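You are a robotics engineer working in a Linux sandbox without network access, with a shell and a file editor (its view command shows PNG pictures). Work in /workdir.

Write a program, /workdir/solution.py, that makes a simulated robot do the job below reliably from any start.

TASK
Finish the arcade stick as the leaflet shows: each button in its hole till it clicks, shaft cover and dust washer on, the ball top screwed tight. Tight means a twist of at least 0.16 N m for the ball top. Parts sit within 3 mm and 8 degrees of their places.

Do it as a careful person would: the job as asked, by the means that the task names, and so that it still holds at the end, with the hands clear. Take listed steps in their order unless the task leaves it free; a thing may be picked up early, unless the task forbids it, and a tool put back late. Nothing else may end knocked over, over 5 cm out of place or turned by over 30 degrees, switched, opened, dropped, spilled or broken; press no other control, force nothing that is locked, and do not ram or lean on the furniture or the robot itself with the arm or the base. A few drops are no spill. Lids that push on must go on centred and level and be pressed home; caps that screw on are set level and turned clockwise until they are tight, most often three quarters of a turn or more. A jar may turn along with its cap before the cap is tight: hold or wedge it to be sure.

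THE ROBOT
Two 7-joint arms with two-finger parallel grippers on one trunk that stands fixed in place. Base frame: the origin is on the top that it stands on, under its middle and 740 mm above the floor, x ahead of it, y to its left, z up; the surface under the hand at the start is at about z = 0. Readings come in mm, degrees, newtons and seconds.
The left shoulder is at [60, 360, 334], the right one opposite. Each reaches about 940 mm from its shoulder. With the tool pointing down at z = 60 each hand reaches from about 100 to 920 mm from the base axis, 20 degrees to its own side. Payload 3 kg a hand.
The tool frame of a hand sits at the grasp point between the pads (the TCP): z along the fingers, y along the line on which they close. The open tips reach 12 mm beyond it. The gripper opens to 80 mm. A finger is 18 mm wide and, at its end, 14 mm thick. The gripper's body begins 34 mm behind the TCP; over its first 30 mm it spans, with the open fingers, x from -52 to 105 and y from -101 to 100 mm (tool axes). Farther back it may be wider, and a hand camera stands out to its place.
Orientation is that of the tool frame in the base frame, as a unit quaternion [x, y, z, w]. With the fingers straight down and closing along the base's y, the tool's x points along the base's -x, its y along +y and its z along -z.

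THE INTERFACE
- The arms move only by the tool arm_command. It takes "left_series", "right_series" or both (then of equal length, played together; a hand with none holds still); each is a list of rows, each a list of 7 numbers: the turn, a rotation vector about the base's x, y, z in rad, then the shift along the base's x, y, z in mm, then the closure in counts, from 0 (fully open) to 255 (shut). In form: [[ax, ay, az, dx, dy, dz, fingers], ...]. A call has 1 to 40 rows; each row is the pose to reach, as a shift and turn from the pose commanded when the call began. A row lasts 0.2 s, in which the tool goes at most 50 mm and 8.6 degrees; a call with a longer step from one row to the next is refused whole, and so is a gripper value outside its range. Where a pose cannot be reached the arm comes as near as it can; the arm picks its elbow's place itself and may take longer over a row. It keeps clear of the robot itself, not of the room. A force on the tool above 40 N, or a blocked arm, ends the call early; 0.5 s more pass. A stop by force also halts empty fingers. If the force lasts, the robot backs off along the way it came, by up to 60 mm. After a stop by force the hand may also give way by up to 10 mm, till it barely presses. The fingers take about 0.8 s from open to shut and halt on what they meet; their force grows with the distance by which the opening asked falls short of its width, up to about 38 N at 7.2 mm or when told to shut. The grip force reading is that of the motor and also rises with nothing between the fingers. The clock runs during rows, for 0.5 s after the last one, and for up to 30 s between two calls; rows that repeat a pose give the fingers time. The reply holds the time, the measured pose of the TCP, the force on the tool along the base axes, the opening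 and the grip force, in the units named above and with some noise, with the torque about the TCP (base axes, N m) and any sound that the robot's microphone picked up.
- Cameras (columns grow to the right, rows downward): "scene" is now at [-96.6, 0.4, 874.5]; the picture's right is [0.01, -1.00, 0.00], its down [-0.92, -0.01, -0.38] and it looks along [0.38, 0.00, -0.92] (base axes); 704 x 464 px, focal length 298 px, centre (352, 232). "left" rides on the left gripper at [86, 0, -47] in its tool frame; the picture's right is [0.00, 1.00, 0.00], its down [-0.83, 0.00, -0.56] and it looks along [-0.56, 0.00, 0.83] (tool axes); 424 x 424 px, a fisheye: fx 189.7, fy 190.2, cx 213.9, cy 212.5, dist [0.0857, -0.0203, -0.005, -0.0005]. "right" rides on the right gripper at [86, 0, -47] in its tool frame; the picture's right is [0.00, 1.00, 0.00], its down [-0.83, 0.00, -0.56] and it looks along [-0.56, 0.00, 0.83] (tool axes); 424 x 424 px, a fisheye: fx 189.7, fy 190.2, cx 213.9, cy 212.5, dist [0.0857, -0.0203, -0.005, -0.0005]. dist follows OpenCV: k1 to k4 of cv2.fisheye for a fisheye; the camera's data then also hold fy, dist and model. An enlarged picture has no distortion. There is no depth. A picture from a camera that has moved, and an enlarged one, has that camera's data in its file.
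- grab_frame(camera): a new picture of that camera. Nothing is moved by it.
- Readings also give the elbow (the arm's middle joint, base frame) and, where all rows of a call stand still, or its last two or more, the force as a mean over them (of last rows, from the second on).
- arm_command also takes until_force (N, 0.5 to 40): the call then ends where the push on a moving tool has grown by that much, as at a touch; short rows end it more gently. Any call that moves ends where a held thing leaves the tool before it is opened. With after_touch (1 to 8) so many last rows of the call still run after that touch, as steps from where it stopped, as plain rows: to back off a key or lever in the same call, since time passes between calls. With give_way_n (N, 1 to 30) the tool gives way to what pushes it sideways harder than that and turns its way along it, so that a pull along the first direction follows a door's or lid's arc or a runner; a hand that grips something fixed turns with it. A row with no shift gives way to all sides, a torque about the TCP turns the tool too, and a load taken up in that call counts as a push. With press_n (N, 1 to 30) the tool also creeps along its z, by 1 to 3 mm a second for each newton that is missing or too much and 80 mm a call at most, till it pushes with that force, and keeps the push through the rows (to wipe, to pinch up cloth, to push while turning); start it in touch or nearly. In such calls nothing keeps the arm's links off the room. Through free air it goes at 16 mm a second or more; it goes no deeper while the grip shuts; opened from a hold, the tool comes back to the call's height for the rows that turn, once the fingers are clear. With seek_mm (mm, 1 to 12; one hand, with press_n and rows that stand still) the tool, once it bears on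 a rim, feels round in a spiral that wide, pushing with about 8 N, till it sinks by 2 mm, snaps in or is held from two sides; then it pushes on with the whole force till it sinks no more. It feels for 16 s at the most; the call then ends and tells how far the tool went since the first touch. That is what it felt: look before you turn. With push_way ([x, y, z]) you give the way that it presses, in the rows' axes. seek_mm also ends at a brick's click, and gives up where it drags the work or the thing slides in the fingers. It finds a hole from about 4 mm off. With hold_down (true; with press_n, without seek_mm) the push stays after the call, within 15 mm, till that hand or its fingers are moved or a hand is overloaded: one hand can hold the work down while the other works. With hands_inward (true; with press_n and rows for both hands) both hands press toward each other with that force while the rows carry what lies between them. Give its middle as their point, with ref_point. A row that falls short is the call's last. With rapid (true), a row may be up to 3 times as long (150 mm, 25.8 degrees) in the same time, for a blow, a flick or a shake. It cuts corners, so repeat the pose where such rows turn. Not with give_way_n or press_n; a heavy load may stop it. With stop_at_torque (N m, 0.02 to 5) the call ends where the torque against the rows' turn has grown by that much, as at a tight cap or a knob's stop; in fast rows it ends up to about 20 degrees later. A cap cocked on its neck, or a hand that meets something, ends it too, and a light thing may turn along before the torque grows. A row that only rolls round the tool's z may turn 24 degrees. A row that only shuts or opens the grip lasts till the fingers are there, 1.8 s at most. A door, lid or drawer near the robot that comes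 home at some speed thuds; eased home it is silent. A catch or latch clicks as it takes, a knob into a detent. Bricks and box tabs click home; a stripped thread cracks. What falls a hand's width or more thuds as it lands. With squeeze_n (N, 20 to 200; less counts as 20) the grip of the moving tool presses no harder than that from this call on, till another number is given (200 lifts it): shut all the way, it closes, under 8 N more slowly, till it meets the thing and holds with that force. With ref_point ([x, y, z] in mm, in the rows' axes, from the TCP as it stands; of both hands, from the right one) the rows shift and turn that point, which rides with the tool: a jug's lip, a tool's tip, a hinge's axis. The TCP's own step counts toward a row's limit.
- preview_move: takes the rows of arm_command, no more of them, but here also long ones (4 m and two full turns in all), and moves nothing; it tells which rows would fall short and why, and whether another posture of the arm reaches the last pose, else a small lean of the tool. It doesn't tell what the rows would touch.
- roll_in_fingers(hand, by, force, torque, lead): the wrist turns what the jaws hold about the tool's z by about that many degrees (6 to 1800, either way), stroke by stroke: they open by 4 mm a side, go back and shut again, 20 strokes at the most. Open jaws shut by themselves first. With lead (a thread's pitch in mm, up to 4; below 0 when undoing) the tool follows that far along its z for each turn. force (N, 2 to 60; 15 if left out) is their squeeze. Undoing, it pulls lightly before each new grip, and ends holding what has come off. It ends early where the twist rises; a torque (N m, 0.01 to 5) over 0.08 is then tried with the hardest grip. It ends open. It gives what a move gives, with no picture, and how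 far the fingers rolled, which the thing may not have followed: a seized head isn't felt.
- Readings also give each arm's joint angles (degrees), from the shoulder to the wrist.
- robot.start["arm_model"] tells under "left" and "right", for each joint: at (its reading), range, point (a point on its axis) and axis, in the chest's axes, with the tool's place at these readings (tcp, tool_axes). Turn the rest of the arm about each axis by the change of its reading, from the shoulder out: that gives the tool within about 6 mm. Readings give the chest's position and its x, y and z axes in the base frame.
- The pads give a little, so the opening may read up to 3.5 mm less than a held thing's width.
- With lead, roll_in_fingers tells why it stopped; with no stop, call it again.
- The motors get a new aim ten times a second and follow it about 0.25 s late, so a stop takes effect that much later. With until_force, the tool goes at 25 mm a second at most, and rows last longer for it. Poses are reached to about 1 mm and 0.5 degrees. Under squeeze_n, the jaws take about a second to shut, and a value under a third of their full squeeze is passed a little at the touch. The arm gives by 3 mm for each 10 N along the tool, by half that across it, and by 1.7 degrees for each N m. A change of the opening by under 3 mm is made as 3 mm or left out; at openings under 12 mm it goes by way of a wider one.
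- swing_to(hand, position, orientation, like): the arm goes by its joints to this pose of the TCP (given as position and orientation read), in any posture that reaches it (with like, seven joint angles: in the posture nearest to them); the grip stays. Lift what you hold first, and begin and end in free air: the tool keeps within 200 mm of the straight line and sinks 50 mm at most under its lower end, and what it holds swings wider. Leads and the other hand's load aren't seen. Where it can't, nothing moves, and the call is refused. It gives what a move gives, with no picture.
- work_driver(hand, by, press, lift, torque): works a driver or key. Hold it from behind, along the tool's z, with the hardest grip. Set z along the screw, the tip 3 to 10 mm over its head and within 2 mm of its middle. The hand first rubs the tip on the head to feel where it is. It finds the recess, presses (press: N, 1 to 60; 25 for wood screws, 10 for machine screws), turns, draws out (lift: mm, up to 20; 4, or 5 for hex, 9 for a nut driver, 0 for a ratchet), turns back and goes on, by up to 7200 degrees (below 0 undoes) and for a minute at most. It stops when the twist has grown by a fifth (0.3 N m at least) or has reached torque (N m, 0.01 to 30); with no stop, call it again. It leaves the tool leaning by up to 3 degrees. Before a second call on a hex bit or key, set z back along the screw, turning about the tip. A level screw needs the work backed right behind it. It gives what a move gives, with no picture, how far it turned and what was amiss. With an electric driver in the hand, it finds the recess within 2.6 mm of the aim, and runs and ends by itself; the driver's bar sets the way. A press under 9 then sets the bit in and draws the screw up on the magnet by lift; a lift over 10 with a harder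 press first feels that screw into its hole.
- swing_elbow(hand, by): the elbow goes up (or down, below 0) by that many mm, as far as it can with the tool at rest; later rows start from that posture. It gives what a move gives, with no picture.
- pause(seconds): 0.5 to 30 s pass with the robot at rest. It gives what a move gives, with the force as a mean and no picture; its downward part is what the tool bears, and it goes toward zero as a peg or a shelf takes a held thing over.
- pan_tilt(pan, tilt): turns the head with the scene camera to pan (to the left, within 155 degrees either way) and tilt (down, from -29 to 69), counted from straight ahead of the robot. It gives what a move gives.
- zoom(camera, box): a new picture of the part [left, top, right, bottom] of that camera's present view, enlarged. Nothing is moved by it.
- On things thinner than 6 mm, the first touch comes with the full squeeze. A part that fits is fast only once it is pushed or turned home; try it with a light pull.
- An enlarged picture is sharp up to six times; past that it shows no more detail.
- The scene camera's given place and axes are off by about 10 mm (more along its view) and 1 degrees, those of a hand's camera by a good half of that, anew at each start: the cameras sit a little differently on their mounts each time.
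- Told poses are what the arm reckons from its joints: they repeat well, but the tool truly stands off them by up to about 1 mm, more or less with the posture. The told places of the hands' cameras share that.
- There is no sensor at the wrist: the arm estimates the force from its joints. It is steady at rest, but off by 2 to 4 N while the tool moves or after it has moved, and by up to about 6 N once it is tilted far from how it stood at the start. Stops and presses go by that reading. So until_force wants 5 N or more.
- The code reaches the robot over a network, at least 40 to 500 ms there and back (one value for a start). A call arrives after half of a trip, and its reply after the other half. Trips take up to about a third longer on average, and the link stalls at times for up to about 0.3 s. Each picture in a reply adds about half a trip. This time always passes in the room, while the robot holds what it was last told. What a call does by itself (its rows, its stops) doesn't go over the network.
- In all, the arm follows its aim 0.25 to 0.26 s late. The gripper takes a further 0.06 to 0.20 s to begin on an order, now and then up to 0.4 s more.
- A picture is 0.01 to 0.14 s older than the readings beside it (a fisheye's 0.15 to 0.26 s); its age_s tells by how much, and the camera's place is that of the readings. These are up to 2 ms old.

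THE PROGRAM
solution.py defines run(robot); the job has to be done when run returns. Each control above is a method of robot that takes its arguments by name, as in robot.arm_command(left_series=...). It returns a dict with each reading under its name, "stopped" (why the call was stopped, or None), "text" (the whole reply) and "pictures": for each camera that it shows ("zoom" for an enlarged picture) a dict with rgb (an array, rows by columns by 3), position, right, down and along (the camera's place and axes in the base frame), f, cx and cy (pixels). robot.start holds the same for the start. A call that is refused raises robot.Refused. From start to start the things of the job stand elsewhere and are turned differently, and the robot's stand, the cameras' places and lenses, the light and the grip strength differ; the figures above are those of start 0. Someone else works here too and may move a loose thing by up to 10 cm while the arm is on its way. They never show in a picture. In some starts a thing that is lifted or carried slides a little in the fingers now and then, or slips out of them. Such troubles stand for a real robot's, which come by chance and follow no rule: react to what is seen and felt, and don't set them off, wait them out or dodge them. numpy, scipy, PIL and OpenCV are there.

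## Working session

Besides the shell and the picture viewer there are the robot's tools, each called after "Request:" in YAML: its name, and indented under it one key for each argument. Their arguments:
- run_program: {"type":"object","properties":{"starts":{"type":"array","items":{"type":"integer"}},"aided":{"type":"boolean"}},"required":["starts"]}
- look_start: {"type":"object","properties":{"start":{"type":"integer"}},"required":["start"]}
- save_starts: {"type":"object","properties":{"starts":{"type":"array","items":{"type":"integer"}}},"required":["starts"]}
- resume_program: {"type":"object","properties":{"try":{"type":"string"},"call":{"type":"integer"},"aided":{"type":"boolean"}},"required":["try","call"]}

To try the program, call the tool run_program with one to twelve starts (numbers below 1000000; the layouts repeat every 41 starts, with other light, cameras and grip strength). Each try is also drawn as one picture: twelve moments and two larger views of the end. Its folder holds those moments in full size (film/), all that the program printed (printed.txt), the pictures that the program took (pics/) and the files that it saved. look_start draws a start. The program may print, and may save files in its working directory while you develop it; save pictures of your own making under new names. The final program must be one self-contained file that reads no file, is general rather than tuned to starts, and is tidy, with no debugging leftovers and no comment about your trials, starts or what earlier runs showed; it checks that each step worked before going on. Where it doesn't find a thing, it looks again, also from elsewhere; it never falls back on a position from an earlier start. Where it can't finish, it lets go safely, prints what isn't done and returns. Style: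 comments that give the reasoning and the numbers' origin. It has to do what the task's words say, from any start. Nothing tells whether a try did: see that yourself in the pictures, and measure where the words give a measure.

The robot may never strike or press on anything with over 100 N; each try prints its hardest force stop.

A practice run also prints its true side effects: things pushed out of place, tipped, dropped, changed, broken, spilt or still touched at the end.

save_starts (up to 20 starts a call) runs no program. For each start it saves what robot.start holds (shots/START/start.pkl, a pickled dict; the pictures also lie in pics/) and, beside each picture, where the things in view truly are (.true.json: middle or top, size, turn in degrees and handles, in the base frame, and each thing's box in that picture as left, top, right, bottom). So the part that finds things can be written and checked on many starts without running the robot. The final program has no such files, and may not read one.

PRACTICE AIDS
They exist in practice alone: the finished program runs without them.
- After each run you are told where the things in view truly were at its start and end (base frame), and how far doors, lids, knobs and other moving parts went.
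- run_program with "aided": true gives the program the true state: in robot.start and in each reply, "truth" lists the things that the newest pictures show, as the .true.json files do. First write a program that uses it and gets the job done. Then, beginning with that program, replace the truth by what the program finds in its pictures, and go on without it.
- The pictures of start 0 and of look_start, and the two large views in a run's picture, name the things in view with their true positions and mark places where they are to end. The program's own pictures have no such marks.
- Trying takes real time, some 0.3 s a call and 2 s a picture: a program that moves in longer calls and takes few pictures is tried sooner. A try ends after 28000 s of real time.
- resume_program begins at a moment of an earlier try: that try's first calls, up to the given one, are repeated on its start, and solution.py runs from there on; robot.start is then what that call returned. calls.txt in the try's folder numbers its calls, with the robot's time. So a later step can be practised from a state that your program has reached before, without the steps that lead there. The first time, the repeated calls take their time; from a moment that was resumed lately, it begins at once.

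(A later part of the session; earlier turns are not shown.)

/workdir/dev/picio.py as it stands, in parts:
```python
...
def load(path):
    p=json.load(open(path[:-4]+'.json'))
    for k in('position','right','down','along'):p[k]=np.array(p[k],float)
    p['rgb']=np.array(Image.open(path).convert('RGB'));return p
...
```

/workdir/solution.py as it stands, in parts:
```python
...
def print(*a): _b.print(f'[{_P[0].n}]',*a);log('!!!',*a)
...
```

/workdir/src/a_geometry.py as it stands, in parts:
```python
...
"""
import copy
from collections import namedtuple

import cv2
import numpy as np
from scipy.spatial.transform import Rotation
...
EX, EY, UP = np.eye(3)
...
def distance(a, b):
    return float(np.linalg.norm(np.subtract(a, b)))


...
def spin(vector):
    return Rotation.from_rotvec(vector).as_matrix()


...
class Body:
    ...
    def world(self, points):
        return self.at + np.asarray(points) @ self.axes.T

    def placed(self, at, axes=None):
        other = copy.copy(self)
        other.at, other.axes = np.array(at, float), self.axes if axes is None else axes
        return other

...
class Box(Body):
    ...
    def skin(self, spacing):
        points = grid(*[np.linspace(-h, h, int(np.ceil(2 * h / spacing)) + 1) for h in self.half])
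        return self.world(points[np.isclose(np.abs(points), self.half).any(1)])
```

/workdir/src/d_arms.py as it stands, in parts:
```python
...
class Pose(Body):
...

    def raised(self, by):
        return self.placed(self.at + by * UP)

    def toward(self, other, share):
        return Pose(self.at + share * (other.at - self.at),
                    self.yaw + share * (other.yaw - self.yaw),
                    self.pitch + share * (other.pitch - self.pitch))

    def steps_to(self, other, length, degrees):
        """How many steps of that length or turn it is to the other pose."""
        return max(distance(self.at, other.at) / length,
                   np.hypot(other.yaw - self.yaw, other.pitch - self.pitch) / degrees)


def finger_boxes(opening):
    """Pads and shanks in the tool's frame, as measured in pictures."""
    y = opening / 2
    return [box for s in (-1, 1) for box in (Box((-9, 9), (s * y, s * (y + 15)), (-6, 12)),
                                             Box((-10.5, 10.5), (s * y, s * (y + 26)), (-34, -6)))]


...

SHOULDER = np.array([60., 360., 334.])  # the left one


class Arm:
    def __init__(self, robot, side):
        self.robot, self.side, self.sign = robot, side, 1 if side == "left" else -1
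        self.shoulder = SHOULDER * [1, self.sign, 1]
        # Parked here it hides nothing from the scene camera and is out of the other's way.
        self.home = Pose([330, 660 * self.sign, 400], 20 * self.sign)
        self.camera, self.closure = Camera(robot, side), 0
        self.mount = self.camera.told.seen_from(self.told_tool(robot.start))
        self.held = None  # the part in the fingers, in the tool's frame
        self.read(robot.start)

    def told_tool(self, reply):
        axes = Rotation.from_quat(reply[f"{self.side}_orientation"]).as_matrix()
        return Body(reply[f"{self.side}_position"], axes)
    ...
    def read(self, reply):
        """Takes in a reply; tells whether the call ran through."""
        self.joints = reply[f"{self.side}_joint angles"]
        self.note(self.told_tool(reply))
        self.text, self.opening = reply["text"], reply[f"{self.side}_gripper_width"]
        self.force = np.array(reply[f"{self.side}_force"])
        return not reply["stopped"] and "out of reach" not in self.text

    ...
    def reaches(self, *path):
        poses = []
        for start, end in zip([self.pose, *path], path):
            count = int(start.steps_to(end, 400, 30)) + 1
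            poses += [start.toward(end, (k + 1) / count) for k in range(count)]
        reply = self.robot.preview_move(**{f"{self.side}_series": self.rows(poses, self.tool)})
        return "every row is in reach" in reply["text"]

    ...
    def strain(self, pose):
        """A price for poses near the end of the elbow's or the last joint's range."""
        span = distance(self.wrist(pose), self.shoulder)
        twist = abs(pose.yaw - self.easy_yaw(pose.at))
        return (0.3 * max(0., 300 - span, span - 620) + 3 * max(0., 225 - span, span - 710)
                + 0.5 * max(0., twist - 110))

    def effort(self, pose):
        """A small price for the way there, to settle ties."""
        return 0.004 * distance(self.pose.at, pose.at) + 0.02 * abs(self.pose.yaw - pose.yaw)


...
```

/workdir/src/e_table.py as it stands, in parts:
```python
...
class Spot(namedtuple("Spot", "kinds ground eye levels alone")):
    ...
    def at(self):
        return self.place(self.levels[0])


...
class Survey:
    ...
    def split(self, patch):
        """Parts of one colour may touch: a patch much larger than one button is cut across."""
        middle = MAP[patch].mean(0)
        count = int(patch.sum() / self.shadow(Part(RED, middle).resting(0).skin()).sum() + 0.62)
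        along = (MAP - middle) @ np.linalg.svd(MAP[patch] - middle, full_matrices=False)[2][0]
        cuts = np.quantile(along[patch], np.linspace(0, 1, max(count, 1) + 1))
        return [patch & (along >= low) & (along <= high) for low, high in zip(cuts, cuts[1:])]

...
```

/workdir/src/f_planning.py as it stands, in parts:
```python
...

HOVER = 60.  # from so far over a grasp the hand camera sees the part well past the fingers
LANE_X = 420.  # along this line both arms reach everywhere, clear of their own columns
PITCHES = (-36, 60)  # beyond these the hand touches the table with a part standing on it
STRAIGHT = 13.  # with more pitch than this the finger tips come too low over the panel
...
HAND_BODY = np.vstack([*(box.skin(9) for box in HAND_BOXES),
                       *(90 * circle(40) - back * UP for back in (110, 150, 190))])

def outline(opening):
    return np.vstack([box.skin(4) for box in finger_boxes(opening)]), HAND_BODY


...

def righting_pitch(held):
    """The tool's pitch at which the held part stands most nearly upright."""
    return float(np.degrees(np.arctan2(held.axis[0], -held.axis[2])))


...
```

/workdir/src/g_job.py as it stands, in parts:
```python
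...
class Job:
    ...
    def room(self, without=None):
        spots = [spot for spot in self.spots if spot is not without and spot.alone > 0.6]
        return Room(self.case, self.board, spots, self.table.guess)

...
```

View /workdir/pics/a.png

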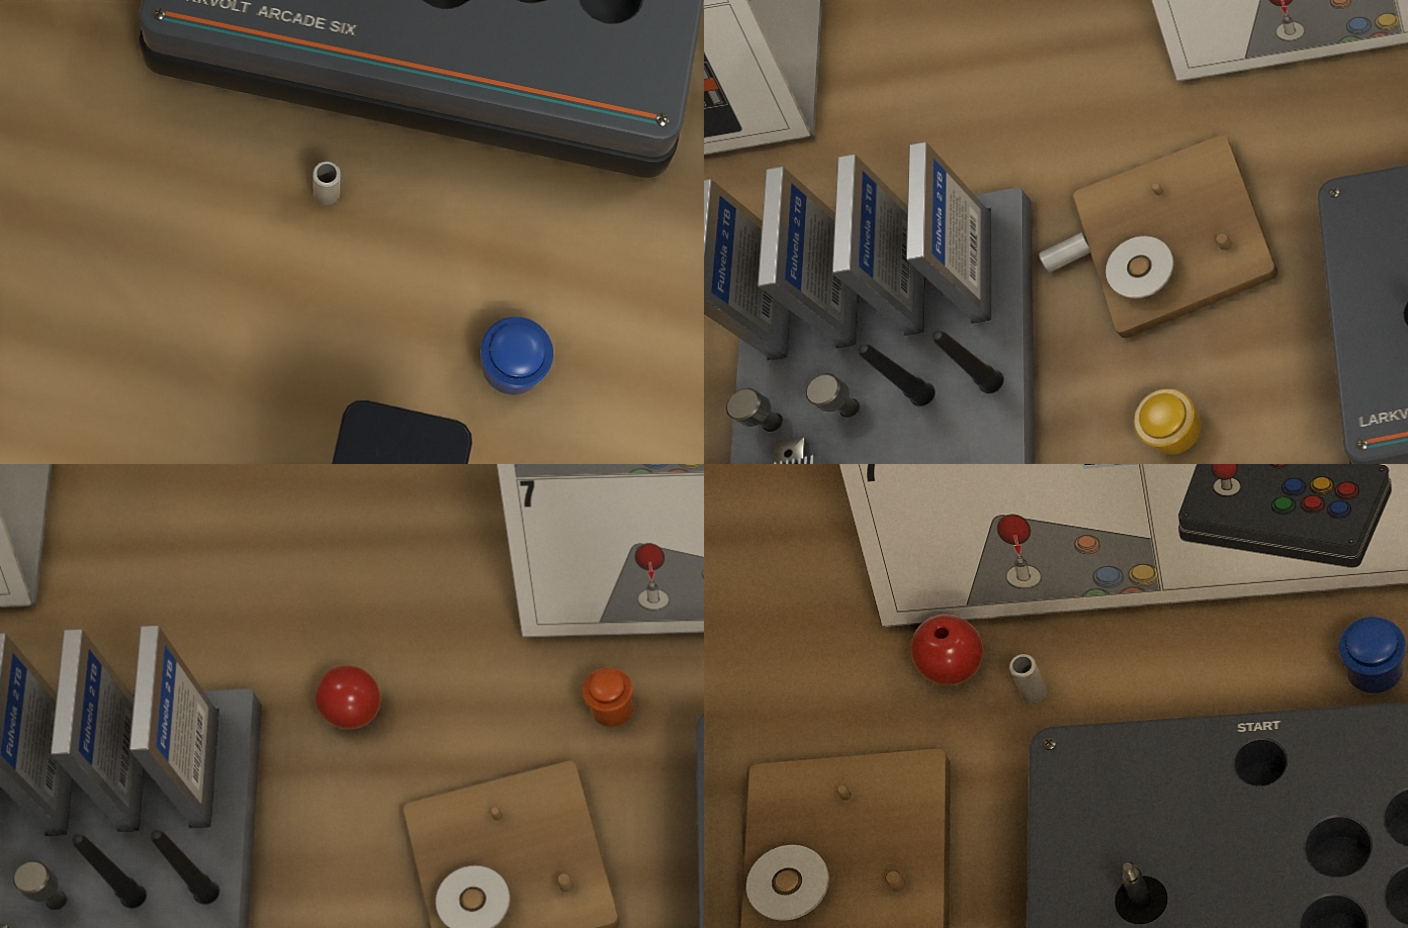

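```bash
cd /workdir; grep -l "roll_in" runs/*/calls.txt; for r in $(grep -l "roll_in" runs/*/calls.txt); do d=$(dirname $r); echo == $d; ls $d | head -30; done; ls runs/016_start0/pics runs/015_start0/pics | head -60
```

```text
runs/010_start0/calls.txt
== runs/010_start0
calls.txt
film
film.png
log.pkl
log.txt
pics
printed.txt
solution.py
runs/015_start0/pics:
000_left.json
000_left.png
000_right.json
000_right.png
000_scene.json
000_scene.png
004_zoom.json
004_zoom.png
008_zoom.json
008_zoom.png
011_zoom.json
011_zoom.png
016_zoom.json
016_zoom.png
019_zoom.json
019_zoom.png
023_zoom.json
023_zoom.png
027_zoom.json
027_zoom.png
030_zoom.json
030_zoom.png
035_zoom.json
035_zoom.png
038_zoom.json
038_zoom.png
045_zoom.json
045_zoom.png

runs/016_start0/pics:
000_left.json
000_left.png
000_right.json
000_right.png
000_scene.json
000_scene.png
004_zoom.json
004_zoom.png
008_zoom.json
008_zoom.png
011_zoom.json
011_zoom.png
016_zoom.json
016_zoom.png
019_zoom.json
019_zoom.png
023_zoom.json
023_zoom.png
027_zoom.json
027_zoom.png
030_zoom.json
030_zoom.png
035_zoom.json
035_zoom.png
038_zoom.json
038_zoom.png
045_zoom.json
045_zoom.png
046_zoom.json
```

```bash
cd /workdir; tail -45 runs/010_start0/log.txt | cut -c1-420; tail -40 runs/010_start0/solution.py; ls runs/016_start0/pics | tail -24
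```

```text
right go [ 421. -183.  110.] -> [ 420.2 -183.3  102.7] err [-0.8 -0.3 -7.3] 0.16 f [-2.9  2.   0.5] w 31.9  t 53.6
right go [332. -27. 110.] -> [331.  -26.9 103. ] err [-1.   0.1 -7. ] 0.2 f [-1.9  1.6 -1. ] w 31.9  t 55.2
right go [332. -27.  85.] -> [332.2 -27.5  77.9] err [ 0.2 -0.5 -7.1] 0.11 f [-3.7  2.8 -1.5] w 31.9  t 56.8
right go [332. -27.  74.] -> [331.8 -27.   72.8] err [-0.2  0.  -1.2] 0.16 f [-2.7  0.6  1. ] w 31.9 stopped in row 7 (right hand): the force on the tool changed by as much as was asked; the commanded pose now lies on the row's line, as far along as the tool got t 58.8
right grip 42 -> 42.0 0.0 [-2.7  1.9  1.2] 
right go [332. -27. 100.] -> [331.8 -27.8  99.6] err [-0.2 -0.8 -0.4] 0.11 f [-3.2 -0.7  0.2] w 42.0  t 60.7
right grip 0 -> 0.0 28.6 [-2.6  0.1  0.1] 
right go [332. -27.  78.] -> [332.  -27.2  85.5] err [ 0.  -0.2  7.5] 0.16 f [-3.2  1.2  1.3] w 0.0 stopped in row 2 (right hand): the force on the tool passed its limit at 40 N (the readings are from after the stop); the commanded pose is now the measured one t 63.0
heard: snap [332.5 -26.6  73.2] [-4.4 -6.  22.2] 66.0
right go [332. -27. 100.] -> [331.2 -27.8  92.1] err [-0.8 -0.8 -7.9] 0.16 f [-1.2  0.8 -0.5] w 0.0  t 66.8
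right go [ 450 -330  350] -> [ 449.6 -330.9  342.2] err [-0.4 -0.9 -7.8] 0.2 f [-3.6  3.2 -0.1] w 0.0  t 69.9
left go [296. 224. 300.] -> [295.8 224.2 299.8] err [-0.2  0.2 -0.2] 0.34 f [1.1 0.5 3. ] w 80.1  t 72.9
left grip 40 -> 40.0 0.1 [1.  0.5 3.1] 
left go [296. 224.  60.] -> [296.  223.8  59.8] err [ 0.  -0.2 -0.2] 0.23 f [0.2 0.2 2.2] w 40.0  t 77.2
left go [296. 224.  27.] -> [295.8 224.1  27. ] err [-0.2  0.1  0. ] 0.23 f [0.2 0.8 1. ] w 40.0  t 78.8
left grip 0 -> 12.3 20.5 [0.2 0.7 0.9] 
left go [296. 224. 135.] -> [295.9 224.3 135.2] err [-0.1  0.3  0.2] 0.18 f [ 1.  -0.5  1.1] w 12.3  t 82.1
left go [312.  63. 135.] -> [311.4  63.6 134.9] err [-0.6  0.6 -0.1] 0.23 f [ 1.1 -0.4  1.4] w 12.3  t 84.5
left go [312.  63. 119.] -> [311.3  63.2 119.4] err [-0.7  0.2  0.4] 0.23 f [ 0.  -0.9  1.2] w 12.3  t 86.2
left go [312.  63.  80.] -> [311.8  63.2  80.1] err [-0.2  0.2  0.1] 0.23 f [0.6 0.2 2.2] w 12.3  t 92.1
left grip 30 -> 30.5 0.0 [0.7 0.1 2.3] 
left go [312.  63. 130.] -> [311.2  63.2 130.2] err [-0.8  0.2  0.2] 0.3 f [1.2 0.4 1.2] w 30.5  t 94.3
left go [387. 227. 150.] -> [386.7 227.  150. ] err [-0.3  0.   0. ] 0.23 f [0.2 0.8 1.5] w 30.5  t 96.7
left grip 55 -> 55.4 0.0 [0.2 0.7 1.4] 
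left go [387. 227.  60.] -> [386.5 227.   59.2] err [-0.5  0.  -0.8] 0.23 f [1.5 0.8 1.5] w 55.4  t 99.2
left go [387. 227.  31.] -> [388.4 231.4  46.2] err [ 1.4  4.4 15.2] 5.31 f [0.9 0.7 3. ] w 55.4 stopped in row 4 (left hand): the force on the tool passed its limit at 44 N (the readings are from after the stop); the commanded pose is now the measured one t 100.6
left grip 0 -> 0.0 17.6 [1.6 0.2 6.6] 
left go [387. 227. 135.] -> [386.8 226.3 134.8] err [-0.2 -0.7 -0.2] 1.0 f [ 0.9 -0.5  2.4] w 0.0  t 105.1
left go [312.  63. 135.] -> [312.7  63.7 134.9] err [ 0.7  0.7 -0.1] 0.84 f [1.3 0.2 3.6] w 0.0  t 107.5
left go [312.  63. 100.] -> [312.3  63.  101.5] err [0.3 0.  1.5] 0.84 f [0.1 1.7 5.3] w 0.0  t 109.8
left go [312.  63.  66.] -> [312.1  62.9 101.5] err [ 0.1 -0.1 35.5] 0.94 f [0.4 0.6 2.4] w 0.0 stopped in row 3 (left hand): the force on the tool changed by as much as was asked; the commanded pose now lies on the row's line, as far along as the tool got t 111.0
left grip 50 -> 50.1 0.1 [0.8 0.8 1.5] 
left go [312.  63. 130.] -> [312.6  63.5 129.6] err [ 0.6  0.5 -0.4] 0.11 f [ 1.  -0.3  2.2] w 50.1  t 113.3
left go [170.  98. 150.] -> [169.8  98.8 149.8] err [-0.2  0.8 -0.2] 0.36 f [0.6 0.8 1. ] w 50.1  t 114.8
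left grip 55 -> 55.2 0.0 [1.  0.5 1.1] 
left go [170.  98.  60.] -> [169.7  97.8  59.8] err [-0.3 -0.2 -0.2] 0.16 f [ 0.8 -0.2  1.7] w 55.2  t 117.8
left go [170.  98.  18.] -> [169.5  98.   18.5] err [-0.5  0.   0.5] 0.41 f [0.  0.4 4. ] w 55.2  t 120.2
left grip 0 -> 32.5 38.7 [0.3 0.3 2.4] 
left go [170.  98. 135.] -> [168.9  98.3 135.2] err [-1.1  0.3  0.2] 0.41 f [ 1.6 -0.9 -0.6] w 32.5  t 122.7
left go [312.  63. 135.] -> [312.   63.1 135.2] err [0.  0.1 0.2] 0.26 f [1.7 0.8 1.3] w 32.5  t 124.0
left go [312.  63. 110.] -> [311.2  63.1 110.1] err [-0.8  0.1  0.1] 0.41 f [0.4 0.2 2.4] w 32.5  t 125.9
left go [312.  63.  95.] -> [311.5  63.3 104.1] err [-0.5  0.3  9.1] 0.57 f [ 0.2 -0.6 -1.8] w 32.5 stopped in row 10 (left hand): the force on the tool changed by as much as was asked; the commanded pose now lies on the row's line, as far along as the tool got t 128.6
fingers rolled: 1050.0 | strokes: 7 [310.8  63.1 108. ] [ -65.8   -5.   118.   156.2    3.5   25.  -191. ] [1.4 0.7 1.5] 50.4 195.8
fingers rolled: 900.0 | strokes: 6 [309.9  63.5 107.2] [ -66.1   -4.8  118.3  156.5    0.9   24.3 -189.6] [ 0.  -0.3  2.3] 50.4 260.7
fingers rolled: 312.0 | strokes: 4 | stopped: the twist at the wrist rose to the torque asked for [309.9  63.9 111.5] [ -49.4   -7.3  103.   156.6    9.8   25.  -128.9] [ 1.5 -0.8  1.3] 49.6 299.1
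        R.go(Z(b,60),hold=1);R.go(Z(b,30),step=10,hold=2)
        R.grip(0)
        R.go(Z(b,110));R.go(Z(h,110))
        h2=h+[off,0,0]
        R.go(Z(h2,85),step=10,hold=2)
        if off:
            r=R.cmd([[0]*6+[255]]*3,press_n=9,seek_mm=4);print(extra(r),R.p,R.f,r['time_s'])
        else:
            R.go(Z(h,74),step=1,until_force=5)
        shot(R,R.p+[0,0,-25],70,'in')
        R.grip(42)
        R.go(Z(h,100));shot(R,Z(h,58),70,'released')
        R.grip(0)
        R.go(Z(h,78),hold=1)
        r=R.cmd([[0]*6+[255]]*12,press_n=22);print(extra(r),R.p,R.f,r['time_s'])
        R.go(Z(h,100));shot(R,Z(h,58),70,'pressed')
    R.go([450,-330,350],down(0))
    S=W(-78,-8)
    # cover
    c=[296,224];Rm=down(-90)
    L.go(Z(c,300),Rm);L.grip(40);L.go(Z(c,60));L.go(Z(c,27),step=10,hold=1);L.grip(0,squeeze_n=20)
    L.go(Z(c,135));L.go(Z(S,135));shot(L,L.p+[0,0,-20],70)
    L.go(Z(S,119),step=5,hold=1);shot(L,L.p+[0,0,-20],70)
    L.go(Z(S,80),step=1.5,until_force=5);shot(L,L.p+[0,0,-10],70)
    L.grip(30);L.go(Z(S,130));shot(L,Z(S,70),70)
    c=[387,227]
    L.go(Z(c,150));L.grip(55);L.go(Z(c,60));L.go(Z(c,31),step=10,hold=1);shot(L,L.p+[0,0,-8],70);L.grip(0)
    L.go(Z(c,135));L.go(Z(S,135));shot(L,L.p+[0,0,-20],70)
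    L.go(Z(S,100),step=5,hold=1);shot(L,L.p+[0,0,-10],70)
    L.go(Z(S,66),step=1.5,until_force=5);shot(L,L.p+[0,0,-10],70)
    L.grip(50);L.go(Z(S,130));shot(L,Z(S,70),70)
    c=[170,98]
    L.go(Z(c,150));L.grip(55);L.go(Z(c,60));L.go(Z(c,18),step=10,hold=1);shot(L,L.p+[0,0,0],70);L.grip(0,squeeze_n=200)
    L.go(Z(c,135));L.go(Z(S,135));shot(L,L.p+[0,0,-20],70)
    L.go(Z(S,110),step=5,hold=1);shot(L,L.p+[0,0,-10],70)
    L.go(Z(S,95),step=.7,until_force=5);shot(L,L.p+[0,0,-10],70)
    for k in range(3):
        r=L.take(robot.roll_in_fingers(hand='left',by=1800,torque=0.25,lead=1.0));print(extra(r),L.p,L.q,L.f,L.w,r['time_s'])
        shot(L,L.p+[0,0,-10],70)
        if 'tight' in r['text']: break
211_zoom.json
211_zoom.png
222_zoom.json
222_zoom.png
225_zoom.json
225_zoom.png
236_zoom.json
236_zoom.png
258_zoom.json
258_zoom.png
261_zoom.json
261_zoom.png
264_zoom.json
264_zoom.png
267_zoom.json
267_zoom.png
270_zoom.json
270_zoom.png
274_zoom.json
274_zoom.png
277_zoom.json
277_zoom.png
280_zoom.json
280_zoom.png
```

```bash
cd /workdir; tail -50 runs/016_start0/solution.py | cut -c1-220; python3 - <<'E'
from PIL import Image
fs=[f'runs/016_start0/pics/{n}_zoom.png' for n in (258,261,264,267,270,274,277,280)]
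ims=[Image.open(f) for f in fs];print([i.size for i in ims])
W,H=ims[0].size
m=Image.new('RGB',(4*W,2*H))
for k,i in enumerate(ims): m.paste(i,(W*(k%4),H*(k//4)))
m.save('pics/a.png')
E
```

```text
    im=np.clip(view.rgb*1.15,0,255).astype(np.uint8);im=cv2.resize(im,None,fx=1.5,fy=1.5,interpolation=cv2.INTER_CUBIC)
    for b in bodies:
        pts,n,off,sure=trace(view,b,1.5,screens)
        for p,s in zip(view.pixels(pts)*1.5,sure): cv2.circle(im,(int(p[0]),int(p[1])),1,(0,255,255) if s>.5 else (255,0,255),-1)
    cv2.putText(im,f'{_P[0].n} {tag}',(3,16),0,.55,(255,255,0));cv2.imwrite(f'v{_P[0].n:03d}.jpg',im[...,::-1])
_views=open('views.pkl','wb');_last=[None]
def _wrap(cls,name,after=None,before=None):
    f=getattr(cls,name) if cls else globals()[name]
    def g(*a,**k):
        if before: before(*a,**k)
        t=_t.process_time();r=f(*a,**k)
        if after: after(r,*a,**k)
        return r
    setattr(cls,name,g) if cls else globals().__setitem__(name,g)
def _b2(b): return (type(b).__name__,b.at,b.axes,getattr(b,'half',None),getattr(getattr(b,'kind',None),'name',None))
def _look(v,arm,*a):
    _last[0]=v;_pk.dump(dict(n=_P[0].n,side=arm.side,rgb=v.rgb.astype(np.uint8),at=v.at,axes=v.axes,f=v.f,c=v.centre,tool=_b2(arm.tool),opening=arm.opening,
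        arms=[(_b2(x.tool),x.opening,x.held and _b2(x.held)) for x in _J[0].arms],case=_b2(_J[0].case),done=len(_J[0].done),truth=_P[0].truth),_views);_views.flush()
_wrap(Arm,'look',_look)
_rec=[]
_wrap(None,'recognise',lambda r,v,k,at,lv,reach:_rec.append((r,lv)) if reach>5 else None)
_wrap(None,'choose',lambda r,room,o,ab:log('CHOOSE',r[0].arm.side,r[0].pose.at,'yaw',round(r[0].pose.yaw),'pitch',round(r[0].pose.pitch,1),'cost',round(r[0].cost,1),'best',round(min(x.cost for x in o),1),'way',[int(p.at[
_ex=Job.examine
def _examine(s,arm,spot,kind,*a):
    _rec.clear()
    try: return _ex(s,arm,spot,kind,*a)
    finally:
        if _rec:
            (p,t),lv=max(_rec,key=lambda r:r[0][1]);_snap(_last[0],[p],f'{p.kind.name} {t:.2f}')
            log('EXAMINE',kind.name,'spot',_truth(kind,spot.at),'| found',p.kind.name,p.at,'tilt',round(p.tilt,1),_truth(p.kind,p.at),[(r[0].kind.name[:3],lv,round(float(r[1]),2)) for r,lv in _rec])
Job.examine=_examine
def _held(p,s,arm,v):
    log('HELD',arm.held.at,'axis',arm.held.axis,'support',round(support([v],p),2),_truth(p.kind,p.at));_snap(v,[p,s.case],'held')
_wrap(Job,'measure_held',_held)
_mc=Job.measure_case
def _mcase(s,v,sc):
    o=s.case;_mc(s,v,sc);log('CASE',s.case.at,round(heading(s.case.axes[:,0]),2),'moved',s.case.at-o.at,'support',round(support([v],s.case,sc),2))
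Job.measure_case=_mcase
_wrap(Job,'measure_seated',lambda r,s,arm,st:(log('SEATED',st.kind.name,round(r,2),_truth(st.kind,s.case.seated(st).at)),_snap(_last[0],[s.case.seated(st)],f'seated {r:.1f}',[s.case.block()])))
_wrap(None,'calibrate',lambda r,vs,*a:log('CALIB',r[0][:3],np.degrees(r[0][3:]),r[1].at,round(heading(r[1].axes[:,0]),2),[round(float(support([corrected(v,r[0])],r[1])),2) for v in vs],[(o['centre'],o['yaw']) for o in _P
_wrap(Job,'attempt',before=lambda s,st:log('=== STEP',STEPS.index(st),st.kind.name))
_wrap(Job,'survey',lambda r,s:log('SURVEY',' '.join(f"{p.kinds[0].name[:3]}({p.at[0]:.0f},{p.at[1]:.0f})" for p in s.spots if p.alone>.7),'board',s.board and s.board.at))
def print(*a): _b.print(f'[{_P[0].n}]',*a);log('!!!',*a)
_J=[None]
def run(robot):
    _P[0]=robot=Proxy(robot);_J[0]=job=Job(robot)
    try: main(job)
    except Exception: log(_tb.format_exc());raise
    finally: log('CPU',_t.process_time())
def main(job): job.run()
[(704, 464), (704, 464), (704, 464), (704, 464), (704, 464), (704, 464), (704, 464), (704, 464)]
```

View /workdir/pics/a.png

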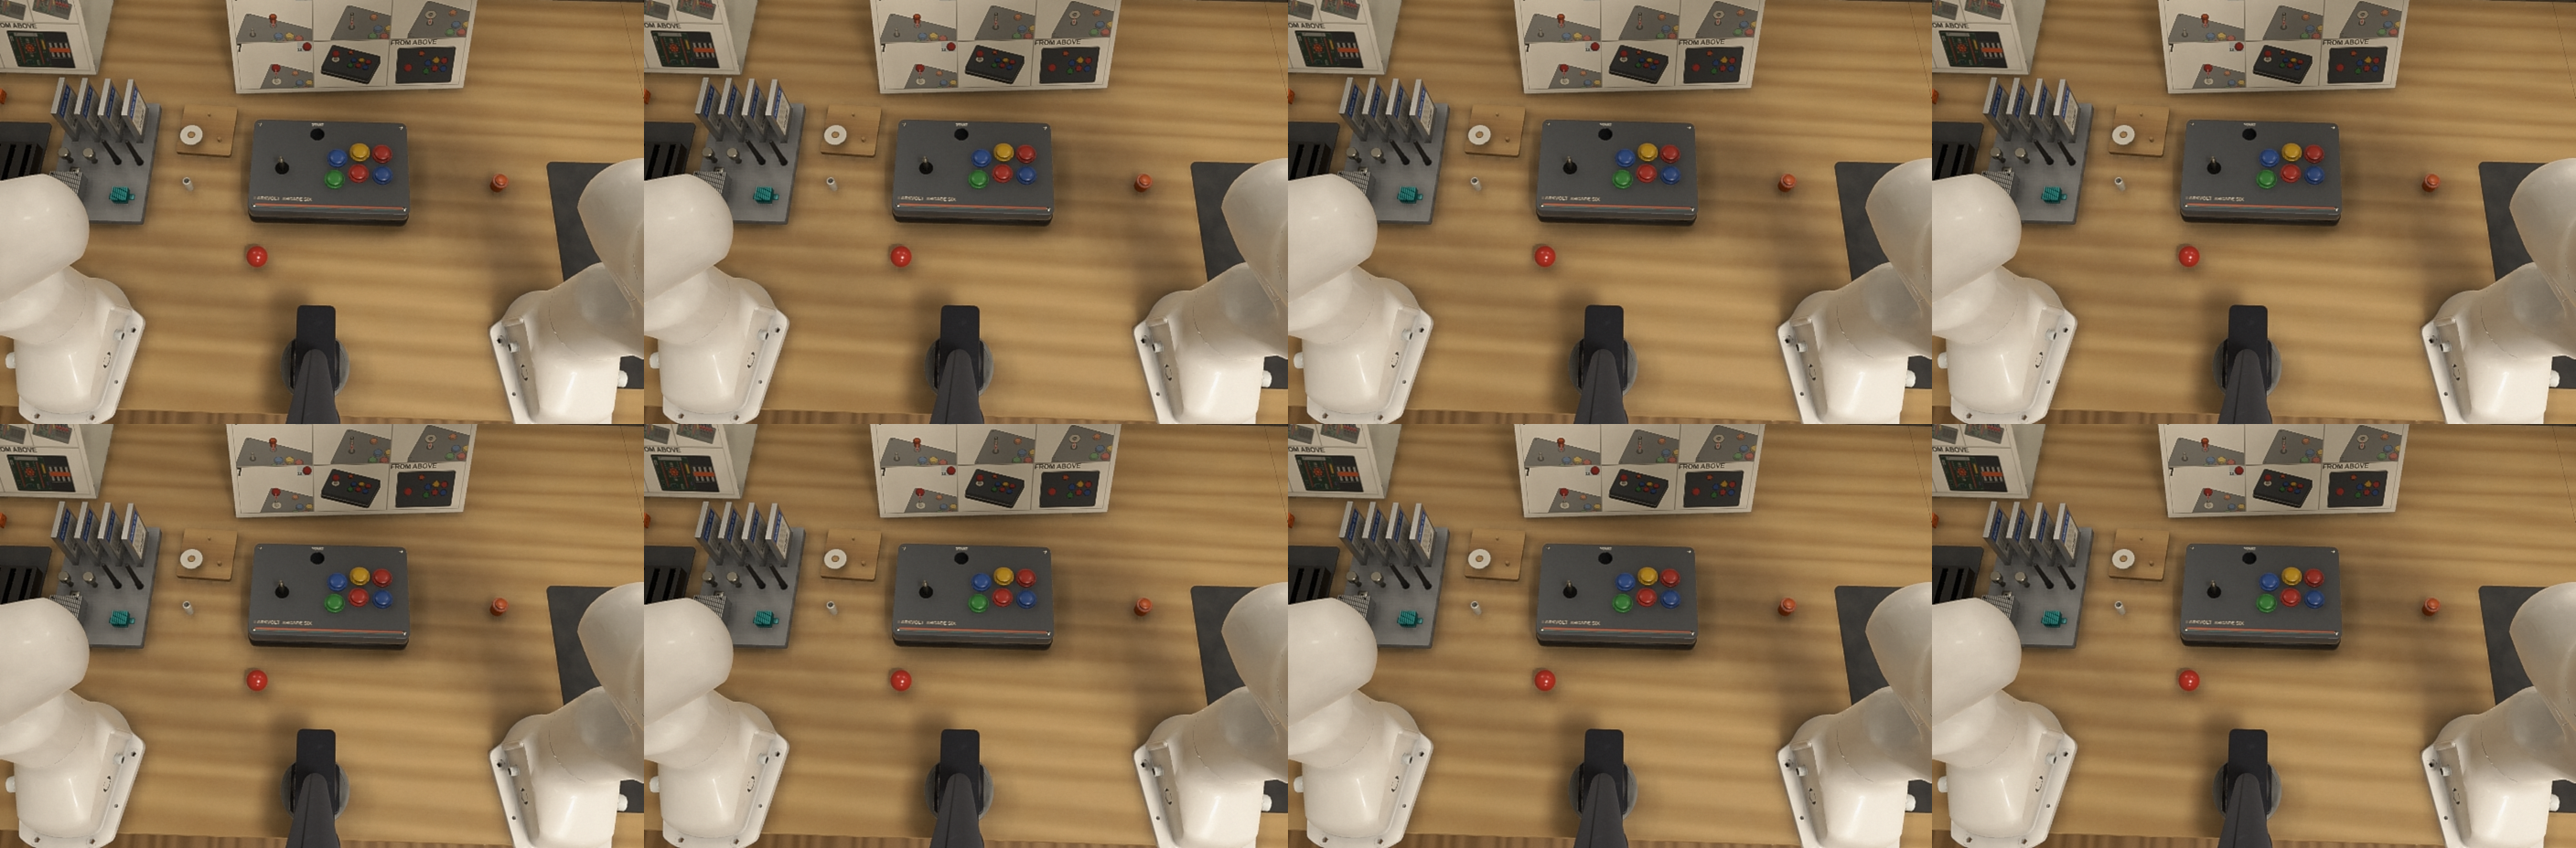

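```bash
cd /workdir; python3 - <<'E'
import pickle,re,collections
D=pickle.load(open('runs/019_start0/reach.pkl','rb'))
c=collections.defaultdict(list)
for r in D: c[re.sub(r'-?\d+(\.\d+)?','N',re.sub(r'rows? [\d, toand-]+','ROWS ',r[-1]))[:2000].split('\n')[-1][-110:]].append(r)
for k,v in sorted(c.items(),key=lambda kv:-len(kv[1]))[:7]: print(len(v),v[0][:6],v[0][-1][:600],'\n')
E
cat dev/t6.py | head -20
```

```text
92 ('own', (107, 251), array([106.7559003 , 248.91411392,  30.79343262]), -30, -39, 14) left hand would fall short: row 14 (row 14: the arm would meet the robot's body; short by 40.0 mm and 0.0 degrees; no clear posture reaches the last pose from here; it does with the tool turned by [3.0, 23.0, 19.0] degrees about the base axes) 

60 ('own', (107, 251), array([107.8315465 , 249.07151982,  30.79343262]), 0, -39, 13) every row is in reach 

55 ('own', (107, 251), array([105.74566042, 249.31561952,  30.79343262]), -60, -39, 6) left hand would fall short: row 5, 6 (row 5: the arm would meet the robot's body; short by 7.0 mm and 0.0 degrees; no clear posture reaches the last pose from here) 

22 ('own', (107, 251), array([106.03452689, 249.70352168,  30.68915461]), -60, -33, 6) left hand would fall short: row 5, 6 (row 5: joint 2, 4 at its end (1 is at the shoulder); short by 23.0 mm and 0.0 degrees; no clear posture reaches the last pose from here) 

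13 ('far', (107, 251), array([106.73535931, 250.64462924,  30.28454443]), -60, -12, 7) right hand would fall short: row 6, 7 (row 6: the arm would meet the other arm; short by 61.0 mm and 0.0 degrees; no clear posture reaches the last pose from here) 

9 ('own', (135, 224), array([133.46915182, 221.46474135,  30.86663024]), -60, 48, 9) left hand would fall short: row 8 (row 8: the arm would meet the robot's body; short by 30.0 mm and 0.0 degrees; another posture of the arm reaches the last pose) 

8 ('far', (107, 251), array([108.71452174, 247.02376872,  30.7       ]), 0, 60, 15) right hand would fall short: row 12, 13, 14, 15 (row 12: joint 1, 5 at its end (1 is at the shoulder); short by 38.0 mm and 42.0 degrees; another posture of the arm reaches the last pose) 

exec(open('dev/lib.py').read())
import re
D=[x for s in range(4) for x in pickle.load(open(f'runs/018_start{s}/reach.pkl','rb'))]
def code(t):
    if 'every row' in t: return '#'
    m=re.search(r'\(row \d+: ([^;]*);',t).group(1)
    c='b' if 'body' in m else 'o' if 'other arm' in m else 'j' if 'joint' in m else 'r' if 'reach' in m else '?'
    return c if 'no clear posture' in t or 'no posture' in t else c.upper()
```

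```bash
cd /workdir; python3 - <<'E'
import re
def sub(f,a,b,n=1):
    s=open(f).read();assert s.count(a)>=1,(f,a);open(f,'w').write(s.replace(a,b,n))
sub('src/a_geometry.py','import copy\nfrom collections import namedtuple\n','import copy\nimport heapq\nfrom collections import namedtuple\nfrom functools import lru_cache\n')
sub('src/a_geometry.py','    return Rotation.from_rotvec(vector).as_matrix()','    return cv2.Rodrigues(np.array(vector, float))[0]')
sub('src/d_arms.py','''    def raised(self, by):
        return self.placed(self.at + by * UP)
''','''    def raised(self, by, back=0.):
        """So much higher, and so much farther back along the tool."""
        return self.placed(self.at + by * UP - back * self.axes[:, 2])
''')
sub('src/d_arms.py','''SHOULDER = np.array([60., 360., 334.])  # the left one
''','''SHOULDER = np.array([60., 360., 334.])  # the left one

# The robot keeps its hands well clear of its own two columns and of its mast. Each row is a point
# of the tool and its least distance from a column and from the mast; fitted to what preview_move
# allows, they are good to 7 mm.
KEEP_CLEAR = np.array([(0, 0, 0, 92, 94), (0, -50, -30, 140, 68), (0, 0, -30, 140, 60),
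                       (0, 50, -30, 140, 68), (0, -110, -36, 0, 68), (0, 110, -36, 0, 68),
                       (0, 0, -90, 171, 60), (0, 0, -207, 171, 60), (62, 0, -65, 144, 46)])


def crowding(pose):
    """By how much the hand may be too near the robot itself."""
    x, y, _ = pose.world(KEEP_CLEAR[:, :3]).T
    gaps = np.column_stack([np.hypot(x - 52, np.abs(y) - SHOULDER[1]), np.hypot(x + 3, y)])
    return max(0., (KEEP_CLEAR[:, 3:] + 7 - gaps).max())
''')
sub('src/d_arms.py','''        """A price for poses near the end of the elbow's or the last joint's range."""''','''        """A price for poses near the robot, or near the end of the elbow's or wrist's range."""''')
sub('src/d_arms.py','''                + 0.5 * max(0., twist - 110))''','''                + 0.5 * max(0., twist - 110) + 5 * crowding(pose))''')
sub('src/d_arms.py','''        return 0.004 * distance(self.pose.at, pose.at)''','''        return 0.008 * distance(self.pose.at, pose.at)''')

s=open('src/f_planning.py').read()
a=s.index('def outline(opening)');b=s.index('def righting_pitch')
s=s[:a]+'''@lru_cache(None)
def outline(opening):
    return np.vstack([box.skin(4) for box in finger_boxes(opening)]), HAND_BODY


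def climbs(pose, height):
    """Ways from the pose up to that height: straight up and, from a leaning pose, back along the
    tool, which keeps the wrist away from an overhanging shoulder."""
    rise = max(0., height - pose.at[2])
    slanted = [pose.raised(0, rise / -pose.axes[2, 2])] if abs(pose.pitch) > STRAIGHT else []
    return slanted + [pose.raised(rise)]


def route(room, arm, goal, *onward):
    """Poses that lead up, across and down to the goal, such that the onward ones are in reach
    too. A low way is preferred: what slips from the fingers then has not far to fall."""
    fingers, body = outline(round(arm.opening))
    hand = (np.vstack([fingers, arm.held.skin()]) if arm.held else fingers, body)
    ways = []
    for height in (135, 200, 300):
        for start, end in product(climbs(arm.pose, height), climbs(goal, height)):
            lane = [pose.placed([LANE_X, *pose.at[1:]]) for pose in (start, end)]
            for path in ([start, end, goal], [start, *lane, end, goal]):
                # Straight up from where the hand stands is always free.
                legs = path if distance(start.at[:2], arm.pose.at[:2]) < 1 else [arm.pose, *path]
                poses = [a.toward(b, share) for a, b in zip(legs, legs[1:])
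                         for share in np.linspace(0, 1, int(a.steps_to(b, 20, 10)) + 2)]
                risk = max(room.risk(arm, pose.raised(-10), hand) for pose in poses)
                strain = np.mean(np.sort([arm.strain(pose) for pose in poses])[-5:])
                ways.append((risk + strain + height / 20 + 2 * len(path), path))
    for cost, path in sorted(ways, key=lambda way: way[0])[:4]:
        if cost < BARRED and arm.reaches(*path, *onward):
            return path
    return None


def by_cost(room, options):
    """The options from the least costly on. The room's price is slow to reckon, so it is added
    only to those that come up."""
    queue = sorted((option.cost, k, False) for k, option in enumerate(options))
    while queue:
        cost, k, priced = heapq.heappop(queue)
        _, arm, pose, opening = options[k]
        if priced:
            yield options[k]._replace(cost=cost)
        else:
            cost += room.risk(arm, pose, outline(round(opening)))
            if cost < BARRED:
                heapq.heappush(queue, (cost, k, True))


'''+s[b:]
s=s.replace('''HOVER = 60.  # from so far over a grasp the hand camera sees the part well past the fingers
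''','''# From so far over a grasp and back along the tool the camera sees the part well past the fingers.
HOVER = (25., 35.)
BARRED = 1e5  # the price of a pose at which the hand would hit something
''')
open('src/f_planning.py','w').write(s)
sub('src/a_geometry.py','from functools import lru_cache\n','from functools import lru_cache\nfrom itertools import product\n')
E
grep -n "HOVER" src/*.py
```

```text
src/f_planning.py:10:HOVER = (25., 35.)
src/f_planning.py:166:                    blind = not room.sees(arm.eye(pose.raised(HOVER)).at, part.at)
src/g_job.py:174:            option, path = choose(room, options, HOVER)
src/g_job.py:184:        self.settle(arm, option.pose.raised(HOVER))
src/g_job.py:193:        expect(arm.go(arm.pose.raised(HOVER), pace=20) and arm.opening > 5, "the part slipped")
src/g_job.py:212:        self.let_go(arm, HOVER)
src/g_job.py:304:                self.let_go(arm, HOVER)
```

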